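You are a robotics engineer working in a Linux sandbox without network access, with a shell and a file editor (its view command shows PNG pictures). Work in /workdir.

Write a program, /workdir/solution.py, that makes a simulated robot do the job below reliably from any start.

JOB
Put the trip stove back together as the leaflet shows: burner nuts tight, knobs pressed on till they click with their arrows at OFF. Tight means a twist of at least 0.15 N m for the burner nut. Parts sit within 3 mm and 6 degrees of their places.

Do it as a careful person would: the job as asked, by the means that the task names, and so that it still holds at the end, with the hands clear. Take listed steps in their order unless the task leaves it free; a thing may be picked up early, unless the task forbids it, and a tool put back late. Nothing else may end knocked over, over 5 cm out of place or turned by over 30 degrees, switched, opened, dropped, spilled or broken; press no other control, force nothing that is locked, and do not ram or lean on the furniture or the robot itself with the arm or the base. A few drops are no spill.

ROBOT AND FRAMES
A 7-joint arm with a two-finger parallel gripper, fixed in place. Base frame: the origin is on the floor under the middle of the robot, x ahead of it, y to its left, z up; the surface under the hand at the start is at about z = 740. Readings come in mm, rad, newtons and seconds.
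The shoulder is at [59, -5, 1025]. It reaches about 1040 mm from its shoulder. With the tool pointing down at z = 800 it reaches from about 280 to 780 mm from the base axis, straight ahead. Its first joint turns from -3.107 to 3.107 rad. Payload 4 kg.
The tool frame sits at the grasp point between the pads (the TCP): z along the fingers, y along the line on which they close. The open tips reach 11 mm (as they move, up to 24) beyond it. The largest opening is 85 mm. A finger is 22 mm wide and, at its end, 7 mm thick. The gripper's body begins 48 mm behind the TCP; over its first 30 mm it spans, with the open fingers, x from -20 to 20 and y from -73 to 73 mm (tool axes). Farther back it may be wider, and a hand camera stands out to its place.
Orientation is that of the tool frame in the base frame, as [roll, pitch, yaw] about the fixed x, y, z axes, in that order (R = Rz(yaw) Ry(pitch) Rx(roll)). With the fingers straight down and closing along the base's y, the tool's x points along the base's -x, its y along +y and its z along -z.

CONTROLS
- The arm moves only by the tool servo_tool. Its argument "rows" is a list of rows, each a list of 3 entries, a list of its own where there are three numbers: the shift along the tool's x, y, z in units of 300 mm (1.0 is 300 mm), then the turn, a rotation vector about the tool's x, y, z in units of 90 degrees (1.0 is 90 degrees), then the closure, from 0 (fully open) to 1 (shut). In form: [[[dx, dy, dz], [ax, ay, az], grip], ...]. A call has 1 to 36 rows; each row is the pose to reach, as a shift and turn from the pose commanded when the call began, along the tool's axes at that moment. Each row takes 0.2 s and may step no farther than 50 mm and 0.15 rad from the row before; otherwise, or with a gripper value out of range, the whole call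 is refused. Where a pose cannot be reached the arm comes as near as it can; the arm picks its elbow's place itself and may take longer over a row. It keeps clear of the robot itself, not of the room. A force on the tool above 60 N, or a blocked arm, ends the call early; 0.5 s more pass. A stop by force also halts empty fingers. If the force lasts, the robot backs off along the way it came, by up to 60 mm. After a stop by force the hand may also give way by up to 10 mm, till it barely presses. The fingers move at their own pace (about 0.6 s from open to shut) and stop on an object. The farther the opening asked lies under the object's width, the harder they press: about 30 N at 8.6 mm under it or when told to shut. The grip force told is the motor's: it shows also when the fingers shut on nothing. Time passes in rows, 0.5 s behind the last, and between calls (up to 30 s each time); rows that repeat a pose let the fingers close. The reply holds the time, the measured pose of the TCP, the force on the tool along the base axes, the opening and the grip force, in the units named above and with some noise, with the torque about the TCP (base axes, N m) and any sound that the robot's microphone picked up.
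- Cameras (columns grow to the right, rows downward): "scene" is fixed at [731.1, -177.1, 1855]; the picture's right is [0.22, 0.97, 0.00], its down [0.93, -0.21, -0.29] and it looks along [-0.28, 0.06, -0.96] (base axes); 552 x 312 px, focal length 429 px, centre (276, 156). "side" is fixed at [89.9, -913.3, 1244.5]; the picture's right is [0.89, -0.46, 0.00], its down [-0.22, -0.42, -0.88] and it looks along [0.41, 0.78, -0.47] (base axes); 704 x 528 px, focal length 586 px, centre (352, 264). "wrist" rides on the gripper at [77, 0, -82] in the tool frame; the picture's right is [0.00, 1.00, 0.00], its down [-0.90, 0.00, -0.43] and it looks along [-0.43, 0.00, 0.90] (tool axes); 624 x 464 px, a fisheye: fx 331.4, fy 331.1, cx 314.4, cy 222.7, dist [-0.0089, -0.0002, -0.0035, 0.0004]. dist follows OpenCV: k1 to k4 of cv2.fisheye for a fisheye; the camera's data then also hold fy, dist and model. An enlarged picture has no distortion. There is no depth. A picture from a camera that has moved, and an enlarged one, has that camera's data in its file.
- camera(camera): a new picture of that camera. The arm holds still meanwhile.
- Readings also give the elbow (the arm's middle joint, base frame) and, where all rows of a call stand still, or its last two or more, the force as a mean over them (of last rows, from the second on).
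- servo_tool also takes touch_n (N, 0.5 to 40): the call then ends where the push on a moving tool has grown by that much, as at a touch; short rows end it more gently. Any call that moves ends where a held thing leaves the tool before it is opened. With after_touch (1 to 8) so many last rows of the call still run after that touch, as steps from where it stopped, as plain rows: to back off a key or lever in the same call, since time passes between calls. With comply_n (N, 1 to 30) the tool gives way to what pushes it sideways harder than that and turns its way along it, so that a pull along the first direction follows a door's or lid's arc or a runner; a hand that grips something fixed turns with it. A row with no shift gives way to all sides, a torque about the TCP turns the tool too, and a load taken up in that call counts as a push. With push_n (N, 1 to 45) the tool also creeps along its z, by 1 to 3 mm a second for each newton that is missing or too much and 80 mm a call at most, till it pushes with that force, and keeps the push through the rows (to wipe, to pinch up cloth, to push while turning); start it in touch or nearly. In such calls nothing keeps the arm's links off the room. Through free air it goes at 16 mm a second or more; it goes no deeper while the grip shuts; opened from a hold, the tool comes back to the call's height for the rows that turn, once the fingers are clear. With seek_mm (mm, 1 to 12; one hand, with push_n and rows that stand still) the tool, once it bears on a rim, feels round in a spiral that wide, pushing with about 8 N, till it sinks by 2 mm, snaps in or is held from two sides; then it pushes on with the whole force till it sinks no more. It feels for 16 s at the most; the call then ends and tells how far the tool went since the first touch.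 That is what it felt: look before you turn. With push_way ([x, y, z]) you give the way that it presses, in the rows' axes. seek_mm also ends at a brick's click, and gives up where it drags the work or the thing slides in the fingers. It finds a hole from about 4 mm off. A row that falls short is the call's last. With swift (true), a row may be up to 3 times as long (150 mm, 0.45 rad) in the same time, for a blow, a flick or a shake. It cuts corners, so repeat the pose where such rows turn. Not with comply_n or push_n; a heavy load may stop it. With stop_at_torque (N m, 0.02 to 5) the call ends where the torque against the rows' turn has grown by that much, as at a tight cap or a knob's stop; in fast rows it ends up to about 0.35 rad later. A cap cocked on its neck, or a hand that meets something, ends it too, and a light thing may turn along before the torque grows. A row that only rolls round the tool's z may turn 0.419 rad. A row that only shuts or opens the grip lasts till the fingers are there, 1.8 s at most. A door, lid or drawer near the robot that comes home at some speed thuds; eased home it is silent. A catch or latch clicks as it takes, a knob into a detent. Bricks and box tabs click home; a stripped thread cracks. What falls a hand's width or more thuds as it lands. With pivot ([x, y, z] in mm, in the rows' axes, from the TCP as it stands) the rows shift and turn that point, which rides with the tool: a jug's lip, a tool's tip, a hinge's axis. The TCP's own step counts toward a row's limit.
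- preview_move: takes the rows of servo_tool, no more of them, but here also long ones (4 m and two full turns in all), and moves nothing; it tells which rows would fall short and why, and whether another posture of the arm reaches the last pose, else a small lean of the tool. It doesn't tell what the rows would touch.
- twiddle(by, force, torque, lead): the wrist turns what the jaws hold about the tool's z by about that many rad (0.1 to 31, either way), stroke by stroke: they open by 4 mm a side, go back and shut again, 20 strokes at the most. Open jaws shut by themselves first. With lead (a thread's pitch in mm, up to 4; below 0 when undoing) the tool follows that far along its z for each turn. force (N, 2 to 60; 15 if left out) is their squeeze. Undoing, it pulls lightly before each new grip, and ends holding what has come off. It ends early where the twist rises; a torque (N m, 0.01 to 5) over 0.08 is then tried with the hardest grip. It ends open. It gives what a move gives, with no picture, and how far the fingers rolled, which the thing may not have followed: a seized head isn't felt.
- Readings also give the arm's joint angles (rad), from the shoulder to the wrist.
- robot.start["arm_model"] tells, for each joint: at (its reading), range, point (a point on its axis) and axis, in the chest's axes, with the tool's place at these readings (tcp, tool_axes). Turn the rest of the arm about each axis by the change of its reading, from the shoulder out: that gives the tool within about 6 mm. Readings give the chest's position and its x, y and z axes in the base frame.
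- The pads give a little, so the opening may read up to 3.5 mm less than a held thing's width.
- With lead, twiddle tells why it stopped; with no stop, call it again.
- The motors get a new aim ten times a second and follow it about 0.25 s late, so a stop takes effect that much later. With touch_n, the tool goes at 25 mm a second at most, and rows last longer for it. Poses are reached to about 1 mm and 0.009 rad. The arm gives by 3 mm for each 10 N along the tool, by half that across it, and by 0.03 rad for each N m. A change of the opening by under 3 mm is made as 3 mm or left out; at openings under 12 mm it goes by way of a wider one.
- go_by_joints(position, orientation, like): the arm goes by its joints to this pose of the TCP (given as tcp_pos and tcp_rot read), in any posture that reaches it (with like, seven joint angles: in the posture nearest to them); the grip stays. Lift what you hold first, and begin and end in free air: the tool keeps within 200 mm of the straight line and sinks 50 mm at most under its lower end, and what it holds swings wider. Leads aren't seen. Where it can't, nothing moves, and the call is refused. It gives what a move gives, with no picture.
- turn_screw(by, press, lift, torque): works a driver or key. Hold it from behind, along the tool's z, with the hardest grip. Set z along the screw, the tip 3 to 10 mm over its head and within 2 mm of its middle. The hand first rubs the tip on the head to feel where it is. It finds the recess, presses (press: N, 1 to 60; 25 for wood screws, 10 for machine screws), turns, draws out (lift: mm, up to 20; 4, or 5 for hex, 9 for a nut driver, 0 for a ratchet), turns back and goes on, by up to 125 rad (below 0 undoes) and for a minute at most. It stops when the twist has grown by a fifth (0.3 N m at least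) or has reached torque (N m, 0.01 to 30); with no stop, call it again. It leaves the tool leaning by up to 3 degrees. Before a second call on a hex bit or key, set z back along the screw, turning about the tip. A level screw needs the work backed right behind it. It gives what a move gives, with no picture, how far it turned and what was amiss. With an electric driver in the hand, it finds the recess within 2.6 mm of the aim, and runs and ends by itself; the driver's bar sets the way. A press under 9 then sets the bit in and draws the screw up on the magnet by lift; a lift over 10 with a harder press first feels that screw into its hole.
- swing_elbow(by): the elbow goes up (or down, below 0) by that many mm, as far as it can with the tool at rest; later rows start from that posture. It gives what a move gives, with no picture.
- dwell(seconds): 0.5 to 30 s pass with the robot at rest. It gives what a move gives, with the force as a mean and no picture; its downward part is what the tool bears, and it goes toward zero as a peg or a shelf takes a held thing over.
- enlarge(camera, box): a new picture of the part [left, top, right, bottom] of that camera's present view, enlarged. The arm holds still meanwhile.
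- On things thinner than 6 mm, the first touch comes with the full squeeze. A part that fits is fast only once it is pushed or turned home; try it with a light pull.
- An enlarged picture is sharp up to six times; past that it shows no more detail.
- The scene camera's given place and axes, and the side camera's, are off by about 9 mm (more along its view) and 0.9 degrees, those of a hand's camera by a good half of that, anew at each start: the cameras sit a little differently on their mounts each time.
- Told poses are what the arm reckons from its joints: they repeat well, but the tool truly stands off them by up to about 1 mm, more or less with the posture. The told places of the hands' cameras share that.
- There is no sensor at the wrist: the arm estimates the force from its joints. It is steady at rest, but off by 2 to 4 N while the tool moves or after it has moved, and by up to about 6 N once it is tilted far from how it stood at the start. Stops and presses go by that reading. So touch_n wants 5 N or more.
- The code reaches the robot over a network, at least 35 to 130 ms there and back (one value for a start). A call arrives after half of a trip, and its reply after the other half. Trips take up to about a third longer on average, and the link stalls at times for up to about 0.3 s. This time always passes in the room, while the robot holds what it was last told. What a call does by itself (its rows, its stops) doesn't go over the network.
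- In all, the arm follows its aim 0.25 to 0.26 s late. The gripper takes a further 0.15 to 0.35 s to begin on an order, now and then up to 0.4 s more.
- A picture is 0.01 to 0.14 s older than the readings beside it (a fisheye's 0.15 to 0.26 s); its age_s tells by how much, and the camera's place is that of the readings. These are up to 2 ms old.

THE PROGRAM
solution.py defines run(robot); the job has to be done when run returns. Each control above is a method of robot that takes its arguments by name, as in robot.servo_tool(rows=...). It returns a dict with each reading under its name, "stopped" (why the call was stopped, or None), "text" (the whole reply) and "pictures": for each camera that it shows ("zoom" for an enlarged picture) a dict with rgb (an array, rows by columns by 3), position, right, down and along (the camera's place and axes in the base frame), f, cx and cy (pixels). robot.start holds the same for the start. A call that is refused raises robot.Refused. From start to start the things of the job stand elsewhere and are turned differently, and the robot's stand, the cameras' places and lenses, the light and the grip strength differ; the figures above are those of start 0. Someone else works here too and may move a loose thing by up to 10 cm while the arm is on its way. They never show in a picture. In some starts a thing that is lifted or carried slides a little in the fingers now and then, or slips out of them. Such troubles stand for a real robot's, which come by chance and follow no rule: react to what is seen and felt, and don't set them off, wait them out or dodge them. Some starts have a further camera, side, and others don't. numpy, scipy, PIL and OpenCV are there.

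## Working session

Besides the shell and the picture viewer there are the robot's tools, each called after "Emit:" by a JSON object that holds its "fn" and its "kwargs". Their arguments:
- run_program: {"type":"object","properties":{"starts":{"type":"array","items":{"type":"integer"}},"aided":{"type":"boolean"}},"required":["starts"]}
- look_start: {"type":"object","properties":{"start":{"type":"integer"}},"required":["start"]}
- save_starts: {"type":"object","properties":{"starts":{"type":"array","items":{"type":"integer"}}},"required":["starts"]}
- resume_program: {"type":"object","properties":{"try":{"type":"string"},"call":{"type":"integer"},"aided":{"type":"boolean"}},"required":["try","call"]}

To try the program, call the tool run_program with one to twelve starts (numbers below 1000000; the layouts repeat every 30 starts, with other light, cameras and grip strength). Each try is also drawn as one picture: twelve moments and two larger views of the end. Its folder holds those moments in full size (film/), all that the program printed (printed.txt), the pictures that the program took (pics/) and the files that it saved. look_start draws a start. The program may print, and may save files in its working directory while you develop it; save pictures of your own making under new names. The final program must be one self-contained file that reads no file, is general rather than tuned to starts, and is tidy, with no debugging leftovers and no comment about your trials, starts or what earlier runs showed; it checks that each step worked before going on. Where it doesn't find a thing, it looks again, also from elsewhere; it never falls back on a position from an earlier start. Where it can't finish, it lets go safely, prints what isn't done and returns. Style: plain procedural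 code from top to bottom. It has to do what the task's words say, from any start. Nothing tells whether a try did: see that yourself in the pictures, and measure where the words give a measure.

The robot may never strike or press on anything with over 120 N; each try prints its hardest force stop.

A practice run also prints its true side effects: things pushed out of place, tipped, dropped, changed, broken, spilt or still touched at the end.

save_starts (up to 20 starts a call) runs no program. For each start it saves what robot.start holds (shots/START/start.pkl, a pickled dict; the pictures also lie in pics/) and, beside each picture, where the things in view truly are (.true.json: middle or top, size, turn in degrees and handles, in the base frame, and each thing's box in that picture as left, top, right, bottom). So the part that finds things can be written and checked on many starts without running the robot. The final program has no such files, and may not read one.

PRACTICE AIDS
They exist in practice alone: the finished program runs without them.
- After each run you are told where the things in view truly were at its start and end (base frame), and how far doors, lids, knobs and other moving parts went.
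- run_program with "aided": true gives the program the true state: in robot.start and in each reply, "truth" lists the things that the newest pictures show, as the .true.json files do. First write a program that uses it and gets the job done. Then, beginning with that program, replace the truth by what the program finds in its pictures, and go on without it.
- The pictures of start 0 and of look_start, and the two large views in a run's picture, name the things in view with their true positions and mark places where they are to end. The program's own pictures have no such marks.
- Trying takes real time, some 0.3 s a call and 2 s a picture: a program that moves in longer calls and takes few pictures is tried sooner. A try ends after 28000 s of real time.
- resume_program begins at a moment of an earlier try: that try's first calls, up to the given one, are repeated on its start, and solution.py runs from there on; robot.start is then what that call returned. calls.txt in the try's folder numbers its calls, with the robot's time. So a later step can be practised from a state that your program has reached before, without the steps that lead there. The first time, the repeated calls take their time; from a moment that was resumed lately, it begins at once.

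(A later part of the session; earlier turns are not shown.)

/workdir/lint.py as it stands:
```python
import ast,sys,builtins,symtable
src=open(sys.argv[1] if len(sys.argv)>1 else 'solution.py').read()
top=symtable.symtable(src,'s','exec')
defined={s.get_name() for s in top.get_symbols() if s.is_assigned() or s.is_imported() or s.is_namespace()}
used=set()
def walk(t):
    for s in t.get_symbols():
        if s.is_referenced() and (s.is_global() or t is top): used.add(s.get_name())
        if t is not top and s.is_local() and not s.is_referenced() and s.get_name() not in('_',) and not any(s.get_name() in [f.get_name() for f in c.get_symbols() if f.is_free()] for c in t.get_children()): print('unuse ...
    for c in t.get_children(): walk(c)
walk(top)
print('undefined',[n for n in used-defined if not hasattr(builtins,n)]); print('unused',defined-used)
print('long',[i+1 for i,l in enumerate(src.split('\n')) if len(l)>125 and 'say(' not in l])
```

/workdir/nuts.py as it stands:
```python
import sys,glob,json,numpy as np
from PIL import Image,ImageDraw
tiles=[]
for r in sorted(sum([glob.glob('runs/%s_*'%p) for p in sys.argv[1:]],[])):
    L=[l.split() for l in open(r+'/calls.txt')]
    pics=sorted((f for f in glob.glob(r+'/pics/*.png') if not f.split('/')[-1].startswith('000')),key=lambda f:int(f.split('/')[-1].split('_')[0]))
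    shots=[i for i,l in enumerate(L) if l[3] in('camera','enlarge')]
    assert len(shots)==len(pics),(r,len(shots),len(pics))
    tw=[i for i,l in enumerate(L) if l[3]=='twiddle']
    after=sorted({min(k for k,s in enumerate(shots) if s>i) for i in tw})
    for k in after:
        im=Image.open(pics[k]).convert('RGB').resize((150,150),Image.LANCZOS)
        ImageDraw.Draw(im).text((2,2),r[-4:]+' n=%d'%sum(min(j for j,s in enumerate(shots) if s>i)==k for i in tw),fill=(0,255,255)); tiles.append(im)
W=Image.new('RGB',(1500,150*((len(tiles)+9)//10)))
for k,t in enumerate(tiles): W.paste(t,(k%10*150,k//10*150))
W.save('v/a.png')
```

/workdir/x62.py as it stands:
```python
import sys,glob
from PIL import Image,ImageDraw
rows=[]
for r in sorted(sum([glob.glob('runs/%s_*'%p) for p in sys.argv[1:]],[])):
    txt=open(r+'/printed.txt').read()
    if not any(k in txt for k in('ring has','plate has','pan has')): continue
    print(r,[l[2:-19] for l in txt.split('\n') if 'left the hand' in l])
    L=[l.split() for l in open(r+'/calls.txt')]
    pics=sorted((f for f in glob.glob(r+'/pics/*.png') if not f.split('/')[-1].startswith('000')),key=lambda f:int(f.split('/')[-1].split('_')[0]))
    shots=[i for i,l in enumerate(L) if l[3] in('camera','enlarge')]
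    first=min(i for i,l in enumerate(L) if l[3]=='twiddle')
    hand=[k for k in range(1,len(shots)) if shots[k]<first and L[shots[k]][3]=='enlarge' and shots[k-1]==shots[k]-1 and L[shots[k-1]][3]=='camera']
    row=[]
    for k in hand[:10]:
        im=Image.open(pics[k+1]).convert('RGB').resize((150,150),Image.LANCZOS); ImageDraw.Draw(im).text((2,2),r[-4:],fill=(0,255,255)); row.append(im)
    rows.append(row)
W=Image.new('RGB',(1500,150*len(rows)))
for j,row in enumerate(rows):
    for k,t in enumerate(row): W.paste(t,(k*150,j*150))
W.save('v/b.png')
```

Emit:
{"fn": "run_program", "kwargs": {"starts": [1059,1060,1061,1062,1063,1064,1065,1066,1067,1068,1069,1070]}}

```text
start 1059: the program ran to its end; ended at 1136 s after 563 calls; force stops 0; side effects: none; picture: runs/039_start1059/film.png
truly, at the start (base frame, mm): trip stove middle [482.0, -91.0, 792.0], turned -93.0 degrees; drip pan middle [271.0, 248.0, 748.0], turned -86.0 degrees; brass flame ring middle [390.0, 324.0, 744.0], turned -14.0 degrees; copper simmer ring middle [490.0, 429.0, 744.0], turned -27.0 degrees; copper simmer ring middle [513.0, 358.0, 744.0], turned -23.0 degrees; black burner plate middle [263.0, -287.0, 744.0], turned 40.0 degrees; brass flame ring middle [392.0, 408.0, 744.0], turned -23.0 degrees; black burner plate middle [250.0, -116.0, 744.0], turned -15.0 degrees; drip pan middle [413.0, 218.0, 748.0], turned -90.0 degrees; iron grate bar middle [310.0, -382.0, 779.0], turned -90.0 degrees; iron grate bar middle [310.0, -424.0, 779.0], turned -90.0 degrees; green windscreen middle [471.0, -450.0, 802.0], turned -90.0 degrees; green windscreen middle [425.0, -450.0, 802.0], turned -90.0 degrees; iron grate bar middle [310.0, -466.0, 779.0], turned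 -90.0 degrees; iron grate bar middle [310.0, -508.0, 779.0], turned -90.0 degrees; green windscreen middle [551.0, -450.0, 802.0], turned -90.0 degrees
truly, at the end (base frame, mm): trip stove middle [482.0, -91.0, 792.0], turned -93.0 degrees; drip pan middle [492.0, -179.0, 803.0], turned -86.0 degrees; brass flame ring middle [492.0, -179.0, 815.0], turned 19.0 degrees; copper simmer ring middle [501.0, 11.0, 823.0], turned -29.0 degrees; copper simmer ring middle [492.0, -179.0, 823.0], turned -14.0 degrees; black burner plate middle [501.0, 11.0, 831.0], turned 37.0 degrees; brass flame ring middle [501.0, 11.0, 815.0], turned -24.0 degrees; black burner plate middle [492.0, -179.0, 831.0], turned -17.0 degrees; drip pan middle [502.0, 11.0, 803.0], turned -90.0 degrees; iron grate bar middle [499.0, -34.0, 826.0], turned -92.0 degrees; iron grate bar middle [495.0, -134.0, 826.0], turned -92.0 degrees; green windscreen middle [599.0, 10.0, 849.0], turned -92.0 degrees; green windscreen middle [501.0, 116.0, 849.0], turned -3.0 degrees; iron grate bar middle [490.0, -224.0, 826.0], turned -92.0 degrees; iron grate bar middle [503.0, 56.0, 826.0], turned -93.0 degrees; green windscreen middle [483.0, -284.0, 849.0], turned -2.0 degrees
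The stove is put together.

start 1060: the program ran to its end; ended at 1177 s after 583 calls; force stops 0; side effects: none; picture: runs/039_start1060/film.png
truly, at the start (base frame, mm): trip stove middle [354.0, 446.0, 792.0], turned -44.0 degrees; drip pan middle [1.0, 508.0, 748.0], turned -43.0 degrees; brass flame ring middle [-136.0, 658.0, 744.0], turned 97.0 degrees; copper simmer ring middle [32.0, 689.0, 744.0], turned -138.0 degrees; copper simmer ring middle [237.0, 740.0, 744.0], turned 27.0 degrees; black burner plate middle [219.0, 282.0, 744.0], turned -155.0 degrees; brass flame ring middle [-27.0, 643.0, 744.0], turned -45.0 degrees; black burner plate middle [287.0, 209.0, 744.0], turned -5.0 degrees; drip pan middle [99.0, 624.0, 748.0], turned -42.0 degrees; iron grate bar middle [454.0, 126.0, 779.0], turned -45.0 degrees; iron grate bar middle [484.0, 96.0, 779.0], turned -45.0 degrees; green windscreen middle [616.0, 192.0, 802.0], turned -45.0 degrees; green windscreen middle [583.0, 159.0, 802.0], turned -45.0 degrees; iron grate bar middle [513.0, 67.0, 779.0], turned -45.0 degrees; iron grate bar middle [543.0, 37.0, 779.0], turned -45.0 degrees; green windscreen middle [672.0, 248.0, 802.0], turned -45.0 degrees
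truly, at the end (base frame, mm): trip stove middle [354.0, 446.0, 792.0], turned -44.0 degrees; drip pan middle [428.0, 397.0, 803.0], turned -44.0 degrees; brass flame ring middle [290.0, 527.0, 815.0], turned 96.0 degrees; copper simmer ring middle [427.0, 397.0, 823.0], turned -141.0 degrees; black burner plate middle [427.0, 396.0, 831.0], turned -125.0 degrees; brass flame ring middle [427.0, 396.0, 815.0], turned -46.0 degrees; black burner plate middle [290.0, 527.0, 831.0], turned -21.0 degrees; drip pan middle [290.0, 528.0, 803.0], turned -42.0 degrees; iron grate bar middle [322.0, 496.0, 826.0], turned -44.0 degrees; iron grate bar middle [395.0, 428.0, 826.0], turned -44.0 degrees; green windscreen middle [355.0, 601.0, 849.0], turned -44.0 degrees; green windscreen middle [210.0, 597.0, 849.0], turned -134.0 degrees; iron grate bar middle [460.0, 366.0, 826.0], turned -44.0 degrees; iron grate bar middle [257.0, 559.0, 826.0], turned -44.0 degrees; green windscreen middle [501.0, 320.0, 849.0], turned -134.0 degrees; green windscreen middle [497.0, 466.0, 849.0], turned -44.0 degrees
The stove is put together.

start 1061: the program ran to its end; ended at 1230 s after 628 calls; force stops 0; side effects: none; picture: runs/039_start1061/film.png
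truly, at the start (base frame, mm): trip stove middle [492.0, -147.0, 792.0], turned -87.0 degrees; drip pan middle [321.0, 185.0, 748.0], turned -72.0 degrees; brass flame ring middle [395.0, 349.0, 744.0], turned -119.0 degrees; copper simmer ring middle [605.0, 359.0, 744.0], turned -123.0 degrees; copper simmer ring middle [300.0, 378.0, 744.0], turned -48.0 degrees; black burner plate middle [306.0, -133.0, 744.0], turned -92.0 degrees; brass flame ring middle [477.0, 253.0, 744.0], turned 7.0 degrees; black burner plate middle [282.0, -355.0, 744.0], turned 171.0 degrees; drip pan middle [466.0, 155.0, 748.0], turned -90.0 degrees; iron grate bar middle [360.0, -432.0, 779.0], turned -90.0 degrees; iron grate bar middle [360.0, -474.0, 779.0], turned -90.0 degrees; green windscreen middle [521.0, -500.0, 802.0], turned -90.0 degrees; green windscreen middle [475.0, -500.0, 802.0], turned -90.0 degrees; iron grate bar middle [360.0, -516.0, 779.0], turned -90.0 degrees; iron grate bar middle [360.0, -558.0, 779.0], turned -90.0 degrees; green windscreen middle [601.0, -500.0, 802.0], turned -90.0 degrees
truly, at the end (base frame, mm): trip stove middle [492.0, -147.0, 792.0], turned -87.0 degrees; drip pan middle [511.0, -234.0, 803.0], turned -40.0 degrees; brass flame ring middle [511.0, -233.0, 815.0], turned -120.0 degrees; copper simmer ring middle [502.0, -44.0, 823.0], turned -124.0 degrees; copper simmer ring middle [511.0, -233.0, 823.0], turned -49.0 degrees; black burner plate middle [511.0, -234.0, 831.0], turned -94.0 degrees; brass flame ring middle [501.0, -44.0, 815.0], turned 6.0 degrees; black burner plate middle [501.0, -44.0, 831.0], turned 108.0 degrees; drip pan middle [502.0, -44.0, 803.0], turned -90.0 degrees; iron grate bar middle [504.0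, -89.0, 826.0], turned -87.0 degrees; iron grate bar middle [509.0, -189.0, 826.0], turned -87.0 degrees; green windscreen middle [600.0, -37.0, 849.0], turned -87.0 degrees; green windscreen middle [492.0, 61.0, 849.0], turned -177.0 degrees; iron grate bar middle [513.0, -279.0, 826.0], turned -87.0 degrees; iron grate bar middle [499.0, 1.0, 826.0], turned -87.0 degrees; green windscreen middle [512.0, -340.0, 849.0], turned -177.0 degrees
The stove is put together.

start 1062: the program ran to its end; ended at 1179 s after 609 calls; force stops 0; side effects: none; picture: runs/039_start1062/film.png
truly, at the start (base frame, mm): trip stove middle [517.0, 286.0, 792.0], turned -40.0 degrees; drip pan middle [154.0, 361.0, 748.0], turned -45.0 degrees; brass flame ring middle [111.0, 623.0, 744.0], turned 57.0 degrees; copper simmer ring middle [-5.0, 508.0, 744.0], turned 92.0 degrees; copper simmer ring middle [431.0, 675.0, 744.0], turned -69.0 degrees; black burner plate middle [445.0, 64.0, 744.0], turned 36.0 degrees; brass flame ring middle [87.0, 468.0, 744.0], turned 44.0 degrees; black burner plate middle [500.0, -18.0, 744.0], turned -7.0 degrees; drip pan middle [240.0, 476.0, 748.0], turned 20.0 degrees; iron grate bar middle [595.0, -15.0, 779.0], turned -45.0 degrees; iron grate bar middle [625.0, -45.0, 779.0], turned -45.0 degrees; green windscreen middle [757.0, 51.0, 802.0], turned -45.0 degrees; green windscreen middle [725.0, 18.0, 802.0], turned -45.0 degrees; iron grate bar middle [655.0, -75.0, 779.0], turned -45.0 degrees; iron grate bar middle [685.0, -104.0, 779.0], turned -45.0 degrees; green windscreen middle [814.0, 107.0, 802.0], turned -45.0 degrees
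truly, at the end (base frame, mm): trip stove middle [517.0, 286.0, 792.0], turned -40.0 degrees; drip pan middle [592.0, 242.0, 803.0], turned -45.0 degrees; brass flame ring middle [447.0, 364.0, 815.0], turned 57.0 degrees; copper simmer ring middle [592.0, 241.0, 823.0], turned 91.0 degrees; copper simmer ring middle [448.0, 364.0, 823.0], turned -71.0 degrees; black burner plate middle [592.0, 241.0, 831.0], turned 35.0 degrees; brass flame ring middle [592.0, 241.0, 815.0], turned 43.0 degrees; black burner plate middle [447.0, 364.0, 831.0], turned -88.0 degrees; drip pan middle [448.0, 364.0, 803.0], turned 20.0 degrees; iron grate bar middle [482.0, 335.0, 826.0], turned -40.0 degrees; iron grate bar middle [558.0, 271.0, 826.0], turned -40.0 degrees; green windscreen middle [509.0, 440.0, 849.0], turned -40.0 degrees; green windscreen middle [365.0, 430.0, 849.0], turned -130.0 degrees; iron grate bar middle [628.0, 213.0, 826.0], turned -40.0 degrees; iron grate bar middle [414.0, 393.0, 826.0], turned -40.0 degrees; green windscreen middle [671.0, 171.0, 849.0], turned 50.0 degrees
The stove is put together.

start 1063: the program ran to its end; ended at 1153 s after 568 calls; force stops 0; side effects: none; picture: runs/039_start1063/film.png
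truly, at the start (base frame, mm): trip stove middle [436.0, 32.0, 792.0], turned -92.0 degrees; drip pan middle [248.0, 363.0, 748.0], turned 45.0 degrees; brass flame ring middle [241.0, 489.0, 744.0], turned -161.0 degrees; copper simmer ring middle [468.0, 504.0, 744.0], turned -174.0 degrees; copper simmer ring middle [601.0, 473.0, 744.0], turned -67.0 degrees; black burner plate middle [239.0, 44.0, 744.0], turned -106.0 degrees; brass flame ring middle [339.0, 597.0, 744.0], turned -134.0 degrees; black burner plate middle [245.0, -85.0, 744.0], turned -36.0 degrees; drip pan middle [434.0, 401.0, 748.0], turned 178.0 degrees; iron grate bar middle [310.0, -232.0, 779.0], turned -90.0 degrees; iron grate bar middle [310.0, -274.0, 779.0], turned -90.0 degrees; green windscreen middle [471.0, -300.0, 802.0], turned -90.0 degrees; green windscreen middle [425.0, -300.0, 802.0], turned -90.0 degrees; iron grate bar middle [310.0, -316.0, 779.0], turned -90.0 degrees; iron grate bar middle [310.0, -358.0, 779.0], turned -90.0 degrees; green windscreen middle [551.0, -300.0, 802.0], turned -90.0 degrees
truly, at the end (base frame, mm): trip stove middle [436.0, 32.0, 792.0], turned -92.0 degrees; drip pan middle [447.0, -56.0, 803.0], turned 44.0 degrees; brass flame ring middle [447.0, -56.0, 815.0], turned -162.0 degrees; copper simmer ring middle [447.0, -56.0, 823.0], turned -176.0 degrees; copper simmer ring middle [455.0, 134.0, 823.0], turned -70.0 degrees; black burner plate middle [447.0, -56.0, 831.0], turned -107.0 degrees; brass flame ring middle [454.0, 134.0, 815.0], turned -136.0 degrees; black burner plate middle [454.0, 134.0, 831.0], turned -39.0 degrees; drip pan middle [455.0, 134.0, 803.0], turned 178.0 degrees; iron grate bar middle [453.0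, 89.0, 826.0], turned -92.0 degrees; iron grate bar middle [449.0, -11.0, 826.0], turned -92.0 degrees; green windscreen middle [553.0, 134.0, 849.0], turned -92.0 degrees; green windscreen middle [454.0, 239.0, 849.0], turned -2.0 degrees; iron grate bar middle [446.0, -101.0, 826.0], turned -92.0 degrees; iron grate bar middle [457.0, 179.0, 826.0], turned -92.0 degrees; green windscreen middle [439.0, -161.0, 849.0], turned -2.0 degrees
A burner plate has left the hand.
The stove is put together.

start 1064: the program ran to its end; ended at 1316 s after 725 calls; force stops 0; side effects: none; picture: runs/039_start1064/film.png
truly, at the start (base frame, mm): trip stove middle [546.0, -162.0, 792.0], turned -90.0 degrees; drip pan middle [353.0, 144.0, 748.0], turned 145.0 degrees; brass flame ring middle [545.0, 278.0, 744.0], turned 166.0 degrees; copper simmer ring middle [308.0, 323.0, 744.0], turned 154.0 degrees; copper simmer ring middle [322.0, 399.0, 744.0], turned 19.0 degrees; black burner plate middle [333.0, -119.0, 744.0], turned -118.0 degrees; brass flame ring middle [461.0, 341.0, 744.0], turned 5.0 degrees; black burner plate middle [311.0, -258.0, 744.0], turned 113.0 degrees; drip pan middle [710.0, 207.0, 748.0], turned -10.0 degrees; iron grate bar middle [360.0, -432.0, 779.0], turned -90.0 degrees; iron grate bar middle [360.0, -474.0, 779.0], turned -90.0 degrees; green windscreen middle [521.0, -500.0, 802.0], turned -90.0 degrees; green windscreen middle [475.0, -500.0, 802.0], turned -90.0 degrees; iron grate bar middle [360.0, -516.0, 779.0], turned -90.0 degrees; iron grate bar middle [360.0, -558.0, 779.0], turned -90.0 degrees; green windscreen middle [601.0, -500.0, 802.0], turned -90.0 degrees
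truly, at the end (base frame, mm): trip stove middle [546.0, -162.0, 792.0], turned -90.0 degrees; drip pan middle [561.0, -249.0, 803.0], turned 144.0 degrees; brass flame ring middle [562.0, -59.0, 815.0], turned 166.0 degrees; copper simmer ring middle [560.0, -249.0, 823.0], turned 152.0 degrees; copper simmer ring middle [561.0, -59.0, 823.0], turned 17.0 degrees; black burner plate middle [560.0, -249.0, 831.0], turned -121.0 degrees; brass flame ring middle [560.0, -249.0, 815.0], turned 4.0 degrees; black burner plate middle [561.0, -59.0, 831.0], turned 111.0 degrees; drip pan middle [562.0, -59.0, 803.0], turned -13.0 degrees; iron grate bar middle [561.0, -104.0, 826.0], turned -90.0 degrees; iron grate bar middle [561.0, -204.0, 826.0], turned -90.0 degrees; green windscreen middle [658.0, -57.0, 849.0], turned -90.0 degrees; green windscreen middle [558.0, 45.0, 849.0], turned 0.0 degrees; iron grate bar middle [560.0, -294.0, 826.0], turned -90.0 degrees; iron grate bar middle [562.0, -14.0, 826.0], turned -90.0 degrees; green windscreen middle [556.0, -354.0, 849.0], turned 0.0 degrees
A grate bar has left the hand.
The stove is put together.

start 1065: the program ran to its end; ended at 1215 s after 586 calls; force stops 0; side effects: none; picture: runs/039_start1065/film.png
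truly, at the start (base frame, mm): trip stove middle [465.0, 310.0, 792.0], turned -41.0 degrees; drip pan middle [125.0, 420.0, 748.0], turned -35.0 degrees; brass flame ring middle [12.0, 520.0, 744.0], turned -16.0 degrees; copper simmer ring middle [122.0, 564.0, 744.0], turned -68.0 degrees; copper simmer ring middle [51.0, 612.0, 744.0], turned -20.0 degrees; black burner plate middle [423.0, 73.0, 744.0], turned 88.0 degrees; brass flame ring middle [317.0, 758.0, 744.0], turned 28.0 degrees; black burner plate middle [312.0, 156.0, 744.0], turned 82.0 degrees; drip pan middle [232.0, 516.0, 748.0], turned -46.0 degrees; iron grate bar middle [560.0, 20.0, 779.0], turned -45.0 degrees; iron grate bar middle [590.0, -10.0, 779.0], turned -45.0 degrees; green windscreen middle [722.0, 86.0, 802.0], turned -45.0 degrees; green windscreen middle [689.0, 53.0, 802.0], turned -45.0 degrees; iron grate bar middle [619.0, -39.0, 779.0], turned -45.0 degrees; iron grate bar middle [649.0, -69.0, 779.0], turned -45.0 degrees; green windscreen middle [778.0, 142.0, 802.0], turned -45.0 degrees
truly, at the end (base frame, mm): trip stove middle [465.0, 310.0, 792.0], turned -41.0 degrees; drip pan middle [540.0, 264.0, 803.0], turned -35.0 degrees; brass flame ring middle [540.0, 264.0, 815.0], turned -17.0 degrees; copper simmer ring middle [540.0, 264.0, 823.0], turned -69.0 degrees; copper simmer ring middle [397.0, 388.0, 823.0], turned -22.0 degrees; black burner plate middle [397.0, 388.0, 831.0], turned 84.0 degrees; brass flame ring middle [397.0, 389.0, 815.0], turned 16.0 degrees; black burner plate middle [540.0, 264.0, 831.0], turned 80.0 degrees; drip pan middle [397.0, 389.0, 803.0], turned -47.0 degrees; iron grate bar middle [431.0, 359.0, 826.0], turned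 -41.0 degrees; iron grate bar middle [507.0, 293.0, 826.0], turned -41.0 degrees; green windscreen middle [460.0, 465.0, 849.0], turned -41.0 degrees; green windscreen middle [314.0, 455.0, 849.0], turned -131.0 degrees; iron grate bar middle [574.0, 235.0, 826.0], turned -41.0 degrees; iron grate bar middle [363.0, 418.0, 826.0], turned -41.0 degrees; green windscreen middle [617.0, 191.0, 849.0], turned -131.0 degrees
The stove is put together.

start 1066: the program ran to its end; ended at 1205 s after 589 calls; force stops 0; side effects: none; picture: runs/039_start1066/film.png
truly, at the start (base frame, mm): trip stove middle [507.0, -164.0, 792.0], turned -87.0 degrees; drip pan middle [325.0, 186.0, 748.0], turned -79.0 degrees; brass flame ring middle [599.0, 293.0, 744.0], turned 175.0 degrees; copper simmer ring middle [386.0, 294.0, 744.0], turned 161.0 degrees; copper simmer ring middle [630.0, 163.0, 744.0], turned -4.0 degrees; black burner plate middle [309.0, -263.0, 744.0], turned 71.0 degrees; brass flame ring middle [778.0, 72.0, 744.0], turned -138.0 degrees; black burner plate middle [306.0, -116.0, 744.0], turned 60.0 degrees; drip pan middle [473.0, 158.0, 748.0], turned -100.0 degrees; iron grate bar middle [360.0, -432.0, 779.0], turned -90.0 degrees; iron grate bar middle [360.0, -474.0, 779.0], turned -90.0 degrees; green windscreen middle [521.0, -500.0, 802.0], turned -90.0 degrees; green windscreen middle [475.0, -500.0, 802.0], turned -90.0 degrees; iron grate bar middle [360.0, -516.0, 779.0], turned -90.0 degrees; iron grate bar middle [360.0, -558.0, 779.0], turned -90.0 degrees; green windscreen middle [601.0, -500.0, 802.0], turned -90.0 degrees
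truly, at the end (base frame, mm): trip stove middle [507.0, -164.0, 792.0], turned -87.0 degrees; drip pan middle [527.0, -250.0, 803.0], turned -79.0 degrees; brass flame ring middle [526.0, -250.0, 815.0], turned 174.0 degrees; copper simmer ring middle [526.0, -250.0, 823.0], turned 160.0 degrees; copper simmer ring middle [517.0, -60.0, 823.0], turned -30.0 degrees; black burner plate middle [516.0, -61.0, 831.0], turned 67.0 degrees; brass flame ring middle [517.0, -60.0, 815.0], turned -174.0 degrees; black burner plate middle [526.0, -250.0, 831.0], turned 58.0 degrees; drip pan middle [517.0, -60.0, 803.0], turned -100.0 degrees; iron grate bar middle [519.0, -105.0, 826.0], turned -87.0 degrees; iron grate bar middle [524.0, -205.0, 826.0], turned -87.0 degrees; green windscreen middle [615.0, -52.0, 849.0], turned -87.0 degrees; green windscreen middle [507.0, 46.0, 849.0], turned -177.0 degrees; iron grate bar middle [528.0, -295.0, 826.0], turned -87.0 degrees; iron grate bar middle [515.0, -15.0, 826.0], turned -87.0 degrees; green windscreen middle [527.0, -354.0, 849.0], turned -177.0 degrees
The stove is put together.

start 1067: the program ran to its end; ended at 1260 s after 618 calls; force stops 0; side effects: none; picture: runs/039_start1067/film.png
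truly, at the start (base frame, mm): trip stove middle [541.0, -121.0, 792.0], turned -88.0 degrees; drip pan middle [357.0, 186.0, 748.0], turned -156.0 degrees; brass flame ring middle [414.0, 312.0, 744.0], turned 178.0 degrees; copper simmer ring middle [680.0, 309.0, 744.0], turned -6.0 degrees; copper simmer ring middle [350.0, 396.0, 744.0], turned 9.0 degrees; black burner plate middle [349.0, -158.0, 744.0], turned 34.0 degrees; brass flame ring middle [442.0, 441.0, 744.0], turned 142.0 degrees; black burner plate middle [344.0, -301.0, 744.0], turned 163.0 degrees; drip pan middle [523.0, 290.0, 748.0], turned 166.0 degrees; iron grate bar middle [410.0, -382.0, 779.0], turned -90.0 degrees; iron grate bar middle [410.0, -424.0, 779.0], turned -90.0 degrees; green windscreen middle [571.0, -450.0, 802.0], turned -90.0 degrees; green windscreen middle [525.0, -450.0, 802.0], turned -90.0 degrees; iron grate bar middle [410.0, -466.0, 779.0], turned -90.0 degrees; iron grate bar middle [410.0, -508.0, 779.0], turned -90.0 degrees; green windscreen middle [651.0, -450.0, 802.0], turned -90.0 degrees
truly, at the end (base frame, mm): trip stove middle [542.0, -121.0, 792.0], turned -88.0 degrees; drip pan middle [560.0, -208.0, 803.0], turned -156.0 degrees; brass flame ring middle [559.0, -207.0, 815.0], turned 177.0 degrees; copper simmer ring middle [553.0, -18.0, 823.0], turned -28.0 degrees; copper simmer ring middle [560.0, -208.0, 823.0], turned 13.0 degrees; black burner plate middle [559.0, -208.0, 831.0], turned 32.0 degrees; brass flame ring middle [553.0, -18.0, 815.0], turned 141.0 degrees; black burner plate middle [553.0, -18.0, 831.0], turned -152.0 degrees; drip pan middle [554.0, -18.0, 803.0], turned 166.0 degrees; iron grate bar middle [555.0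, -63.0, 826.0], turned -88.0 degrees; iron grate bar middle [557.0, -163.0, 826.0], turned -88.0 degrees; green windscreen middle [650.0, -11.0, 849.0], turned -88.0 degrees; green windscreen middle [546.0, 86.0, 849.0], turned -178.0 degrees; iron grate bar middle [561.0, -253.0, 826.0], turned -88.0 degrees; iron grate bar middle [552.0, 27.0, 826.0], turned -88.0 degrees; green windscreen middle [557.0, -313.0, 849.0], turned -178.0 degrees
A copper ring has left the hand.
The stove is put together.

start 1068: the program ran to its end; ended at 1164 s after 553 calls; force stops 0; side effects: none; picture: runs/039_start1068/film.png
truly, at the start (base frame, mm): trip stove middle [524.0, -91.0, 792.0], turned -91.0 degrees; drip pan middle [356.0, 222.0, 748.0], turned -84.0 degrees; brass flame ring middle [347.0, 355.0, 744.0], turned 35.0 degrees; copper simmer ring middle [615.0, 335.0, 744.0], turned 86.0 degrees; copper simmer ring middle [474.0, 202.0, 744.0], turned 167.0 degrees; black burner plate middle [308.0, -66.0, 744.0], turned -88.0 degrees; brass flame ring middle [471.0, 364.0, 744.0], turned -32.0 degrees; black burner plate middle [306.0, -246.0, 744.0], turned 130.0 degrees; drip pan middle [688.0, 207.0, 748.0], turned -5.0 degrees; iron grate bar middle [360.0, -382.0, 779.0], turned -90.0 degrees; iron grate bar middle [360.0, -424.0, 779.0], turned -90.0 degrees; green windscreen middle [521.0, -450.0, 802.0], turned -90.0 degrees; green windscreen middle [475.0, -450.0, 802.0], turned -90.0 degrees; iron grate bar middle [360.0, -466.0, 779.0], turned -90.0 degrees; iron grate bar middle [360.0, -508.0, 779.0], turned -90.0 degrees; green windscreen middle [601.0, -450.0, 802.0], turned -90.0 degrees
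truly, at the end (base frame, mm): trip stove middle [524.0, -91.0, 792.0], turned -91.0 degrees; drip pan middle [538.0, -179.0, 803.0], turned -84.0 degrees; brass flame ring middle [537.0, -179.0, 815.0], turned 34.0 degrees; copper simmer ring middle [541.0, 11.0, 823.0], turned 84.0 degrees; black burner plate middle [537.0, -179.0, 831.0], turned -90.0 degrees; brass flame ring middle [542.0, 11.0, 815.0], turned -33.0 degrees; black burner plate middle [541.0, 10.0, 831.0], turned 123.0 degrees; drip pan middle [542.0, 11.0, 803.0], turned -5.0 degrees; iron grate bar middle [540.0, -34.0, 826.0], turned -91.0 degrees; iron grate bar middle [538.0, -134.0, 826.0], turned -91.0 degrees; green windscreen middle [638.0, 13.0, 849.0], turned -91.0 degrees; green windscreen middle [539.0, 116.0, 849.0], turned -1.0 degrees; iron grate bar middle [537.0, -224.0, 826.0], turned -91.0 degrees; iron grate bar middle [542.0, 56.0, 826.0], turned -91.0 degrees; green windscreen middle [530.0, -284.0, 849.0], turned -1.0 degrees; green windscreen middle [634.0, -183.0, 849.0], turned -91.0 degrees
A burner plate has left the hand.
The stove is put together.

start 1069: the program ran to its end; ended at 1169 s after 588 calls; force stops 0; side effects: none; picture: runs/039_start1069/film.png
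truly, at the start (base frame, mm): trip stove middle [506.0, -4.0, 792.0], turned -85.0 degrees; drip pan middle [314.0, 341.0, 748.0], turned -87.0 degrees; brass flame ring middle [345.0, 509.0, 744.0], turned -46.0 degrees; copper simmer ring middle [552.0, 438.0, 744.0], turned -18.0 degrees; copper simmer ring middle [555.0, 510.0, 744.0], turned 88.0 degrees; black burner plate middle [313.0, 76.0, 744.0], turned -87.0 degrees; brass flame ring middle [665.0, 461.0, 744.0], turned 129.0 degrees; black burner plate middle [298.0, -63.0, 744.0], turned -62.0 degrees; drip pan middle [459.0, 312.0, 748.0], turned 4.0 degrees; iron grate bar middle [360.0, -282.0, 779.0], turned -90.0 degrees; iron grate bar middle [360.0, -324.0, 779.0], turned -90.0 degrees; green windscreen middle [521.0, -350.0, 802.0], turned -90.0 degrees; green windscreen middle [475.0, -350.0, 802.0], turned -90.0 degrees; iron grate bar middle [360.0, -366.0, 779.0], turned -90.0 degrees; iron grate bar middle [360.0, -408.0, 779.0], turned -90.0 degrees; green windscreen middle [601.0, -350.0, 802.0], turned -90.0 degrees
truly, at the end (base frame, mm): trip stove middle [506.0, -4.0, 792.0], turned -85.0 degrees; drip pan middle [530.0, -89.0, 803.0], turned -87.0 degrees; brass flame ring middle [529.0, -89.0, 815.0], turned -14.0 degrees; copper simmer ring middle [529.0, -89.0, 823.0], turned -54.0 degrees; copper simmer ring middle [511.0, 100.0, 823.0], turned 85.0 degrees; black burner plate middle [511.0, 100.0, 831.0], turned -78.0 degrees; brass flame ring middle [512.0, 100.0, 815.0], turned 106.0 degrees; black burner plate middle [529.0, -89.0, 831.0], turned -64.0 degrees; drip pan middle [512.0, 100.0, 803.0], turned 4.0 degrees; iron grate bar middle [515.0, 55.0, 826.0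], turned -85.0 degrees; iron grate bar middle [525.0, -45.0, 826.0], turned -85.0 degrees; green windscreen middle [608.0, 112.0, 849.0], turned -85.0 degrees; green windscreen middle [497.0, 203.0, 849.0], turned -175.0 degrees; iron grate bar middle [533.0, -134.0, 826.0], turned -85.0 degrees; iron grate bar middle [507.0, 144.0, 826.0], turned -85.0 degrees; green windscreen middle [534.0, -195.0, 849.0], turned -175.0 degrees
The stove is put together.

start 1070: the program ran to its end; ended at 1230 s after 593 calls; force stops 0; side effects: none; picture: runs/039_start1070/film.png
truly, at the start (base frame, mm): trip stove middle [524.0, -114.0, 792.0], turned -86.0 degrees; drip pan middle [303.0, 206.0, 748.0], turned -177.0 degrees; brass flame ring middle [293.0, 394.0, 744.0], turned -33.0 degrees; copper simmer ring middle [339.0, 312.0, 744.0], turned 71.0 degrees; copper simmer ring middle [614.0, 332.0, 744.0], turned 111.0 degrees; black burner plate middle [307.0, -151.0, 744.0], turned -102.0 degrees; brass flame ring middle [508.0, 311.0, 744.0], turned 90.0 degrees; black burner plate middle [289.0, -237.0, 744.0], turned 71.0 degrees; drip pan middle [475.0, 203.0, 748.0], turned -102.0 degrees; iron grate bar middle [360.0, -382.0, 779.0], turned -90.0 degrees; iron grate bar middle [360.0, -424.0, 779.0], turned -90.0 degrees; green windscreen middle [521.0, -450.0, 802.0], turned -90.0 degrees; green windscreen middle [475.0, -450.0, 802.0], turned -90.0 degrees; iron grate bar middle [360.0, -466.0, 779.0], turned -90.0 degrees; iron grate bar middle [360.0, -508.0, 779.0], turned -90.0 degrees; green windscreen middle [601.0, -450.0, 802.0], turned -90.0 degrees
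truly, at the end (base frame, mm): trip stove middle [524.0, -114.0, 792.0], turned -86.0 degrees; drip pan middle [545.0, -200.0, 803.0], turned -177.0 degrees; brass flame ring middle [545.0, -199.0, 815.0], turned -34.0 degrees; copper simmer ring middle [545.0, -200.0, 823.0], turned 69.0 degrees; copper simmer ring middle [532.0, -9.0, 823.0], turned 107.0 degrees; black burner plate middle [544.0, -199.0, 831.0], turned -127.0 degrees; brass flame ring middle [532.0, -10.0, 815.0], turned 88.0 degrees; black burner plate middle [531.0, -10.0, 831.0], turned 68.0 degrees; drip pan middle [532.0, -10.0, 803.0], turned -102.0 degrees; iron grate bar middle [535.0, -55.0, 826.0], turned -86.0 degrees; iron grate bar middle [542.0, -154.0, 826.0], turned -86.0 degrees; green windscreen middle [630.0, 0.0, 849.0], turned -86.0 degrees; green windscreen middle [521.0, 95.0, 849.0], turned -176.0 degrees; iron grate bar middle [548.0, -244.0, 826.0], turned -86.0 degrees; iron grate bar middle [529.0, 35.0, 826.0], turned -86.0 degrees; green windscreen middle [548.0, -306.0, 849.0], turned -176.0 degrees
A copper ring has left the hand.
A burner plate has left the hand.
A burner nut has left the hand.
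The stove is put together.
```

```bash
cd /workdir && cmp solution.py sol_039.py && echo same && python3 lint.py | tail -3; python3 nuts.py 039; python3 x62.py 039; ls runs | grep ^039; ls -la v/a.png v/b.png
```

```text
same
undefined []
unused {'run', 'outline_of'}
long []
runs/039_start1063 ['burner plate']
runs/039_start1067 ['copper ring']
runs/039_start1068 ['burner plate']
runs/039_start1070 ['copper ring', 'burner plate', 'burner nut']
039_start1059
039_start1060
039_start1061
039_start1062
039_start1063
039_start1064
039_start1065
039_start1066
039_start1067
039_start1068
039_start1069
039_start1070
-rw-r--r-- 1 agent agent  713066 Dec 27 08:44 v/a.png
-rw-r--r-- 1 agent agent 1290670 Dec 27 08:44 v/b.png
```

View /workdir/v/a.png

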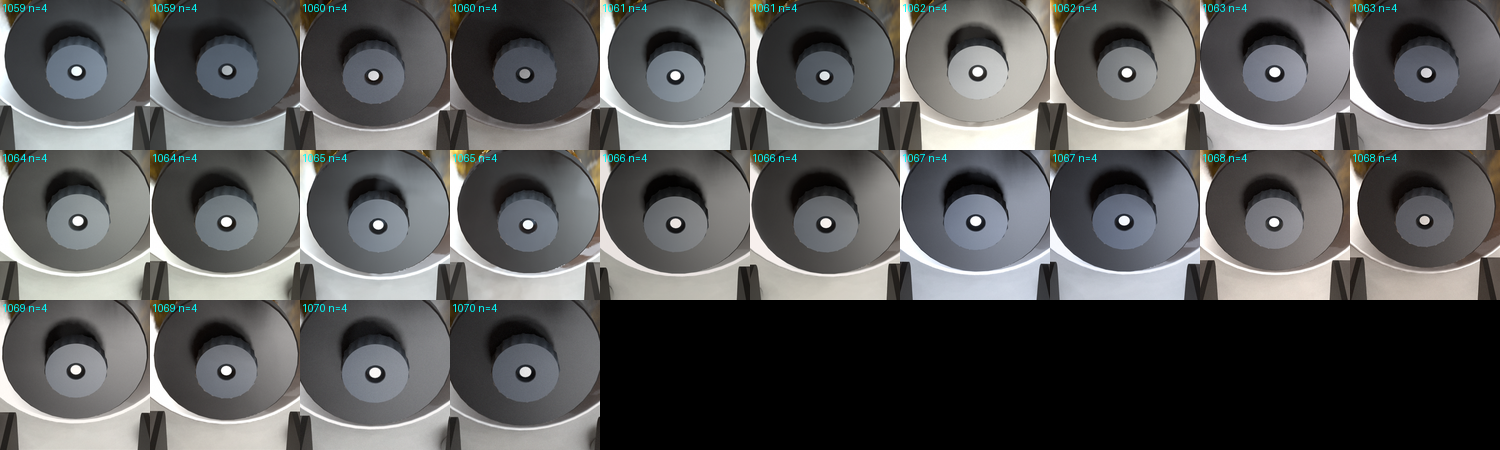

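View /workdir/v/b.png

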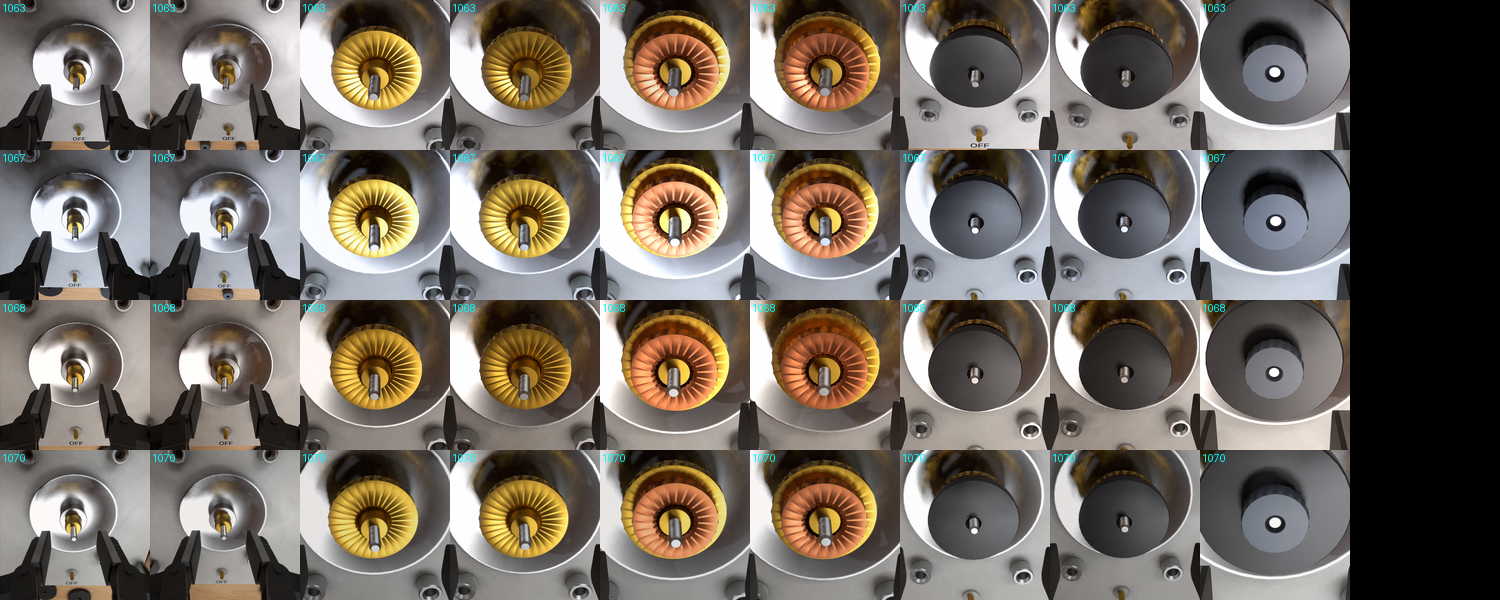

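```bash
cd /workdir && ls runs/039_start1070 runs/039_start1070/film; ls runs/039_start1070/pics | tail -8; cat runs/039_start1070/printed.txt; python3 -c "
from PIL import Image
import glob
for f in sorted(glob.glob('runs/039_start1070/film/*'))[-4:]+glob.glob('runs/039_start1070/*.png'): print(f, Image.open(f).size)
"
```

```text
runs/039_start1070:
calls.txt
film
film.png
pics
printed.txt
solution.py

runs/039_start1070/film:
00_0s.png
01_32s.png
02_81s.png
03_114s.png
04_148s.png
05_197s.png
06_282s.png
07_349s.png
08_546s.png
09_762s.png
10_1068s.png
11_1230s.png
616_zoom.json
616_zoom.png
618_zoom.json
618_zoom.png
620_zoom.json
620_zoom.png
639_zoom.json
639_zoom.png
A copper ring has left the hand.
A burner plate has left the hand.
A burner nut has left the hand.
The stove is put together.
runs/039_start1070/film/08_546s.png (640, 400)
runs/039_start1070/film/09_762s.png (640, 400)
runs/039_start1070/film/10_1068s.png (640, 400)
runs/039_start1070/film/11_1230s.png (640, 400)
runs/039_start1070/film.png (1280, 1000)
```

View /workdir/runs/039_start1070/film.png

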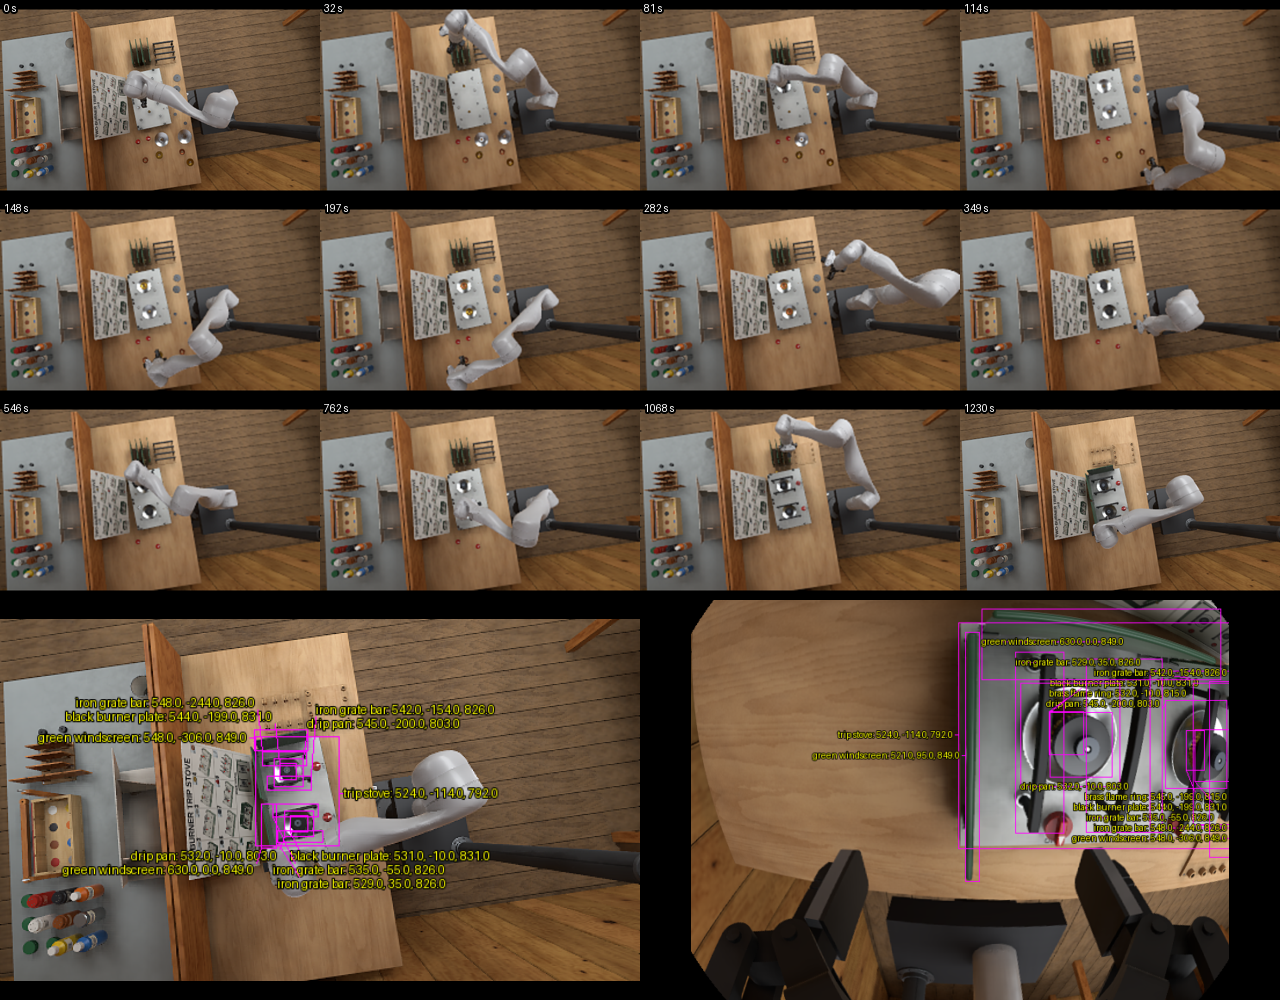

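```bash
cd /workdir && ls *.py | tr '\n' ' '; echo; grep -n "^def " solution.py | tail -60; sed -n '/^def run/,$p' solution.py
```

```text
cal1.py cl.py drops.py e1.py e2.py e3.py e4.py e40.py e41.py e42.py e43.py e44.py e45.py e5.py e6.py e7.py ed.py ef.py final.py lib0.py lib1.py lint.py lm.py lv.py m1.py m2.py m3.py m4.py mock.py mont.py nuts.py off.py ov.py showtrue.py sol_023.py sol_027.py sol_032.py sol_033.py sol_037.py sol_039.py solution.py summ.py tc.py tr.py x1.py x10.py x11.py x2.py x20.py x21.py x22.py x23.py x24.py x25.py x26.py x27.py x28.py x29.py x3.py x30.py x31.py x32.py x33.py x34.py x35.py x36.py x37.py x4.py x40.py x41.py x42.py x43.py x44.py x45.py x46.py x47.py x48.py x49.py x5.py x50.py x51.py x52.py x53.py x54.py x55.py x56.py x57.py x58.py x59.py x6.py x60.py x61.py x62.py x63.py x64.py x7.py x8.py x9.py 
758:def middle_of(kind, pose):
762:def is_known(kind, pose):
768:def inside_stove(points):
773:def find_fallen_round(kind, views, point, half):
792:def is_upturned(views, kind, pose):
808:def iron_volume(views, corner, counts, cell):
824:def find_fallen_bar(views, point, half):
864:def unrolled(pose):
874:def stove_boxes():
883:def obstacles(but=None):
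890:def hand_shape(opening, held=None):
905:def ball_places(poses, shape):
909:def room_gap(poses, shape):
918:def clearance(poses, shape, boxes):
925:def route(stops, shape, margin):
945:def travel(goal, held=None):
971:def depth_of(kind):
976:def holding(kind, pose, lean):
985:def grip_of(tool, pose):
990:def carrying(pose, grip):
996:def lifted(pose, height, line=UP):
1000:def plan_grasp(part, place, avoid=()):
1035:def hover(pick, part):
1047:def top_of(kind, pose):
1051:def look_at(kind, pose):
1055:def in_hand(kind):
1066:def alike(kind):
1070:def choose(kind):
1082:def closer_look(part, pick):
1105:def look_round(point, kind):
1111:def look_about(point, distance, radius=0.0):
1124:def seen_near(kind, pose, thorough=False):
1140:def is_there(kind, pose, thorough=False):
1146:def make_room(part, opening):
1157:def grasp(part, plan):
1195:def let_go(kind):
1202:def set_down(held, pose):
1215:def fetch(kind, place, avoid):
1235:def held_pose(held):
1240:def measure_round(held):
1259:def measure_end(held, starts):
1271:def grip_anew(held):
1295:def insert(held):
1330:def twiddle(by, torque):
1337:def tighten(place, gap):
1359:def arrow_error(place):
1366:def press_knob(place):
1395:def lean_of(place):
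1403:def straighten(place):
1430:def find_fallen(kind, points):
1443:def turn_over(part):
1470:def stand_up(part):
1504:def stands_again(kind, pose):
1514:def recover(kind, origin, point, place):
1563:def place_of(kind, spot):
1567:def fasten(kind, place, gap):
1572:def mount(kind, spot):
1601:def steps():
1608:def withdraw():
1616:def run(robot):
def run(robot):
    begin(robot)
    to_do = steps()
    try:
        views = find_stove()
        S.leaflet = (on_stove(0, 140, -STOVE_HEIGHT), S.stove[1]), 330
        find_leaflet(views + survey(ROUND + RACKED))
        while to_do:
            mount(*to_do[0])
            to_do.pop(0)
        upright = [straighten(part["pose"]) for part in S.mounted[::-1] if part["kind"] == SCREEN]
        print("The stove is put together." if all(upright) else "All parts are on, but a windscreen may lean.")
    except (GiveUp, robot.Refused) as reason:
        print(f"Stopped: {reason}.\nNot mounted: " + ", ".join(kind for kind, _ in to_do))
    withdraw()
```

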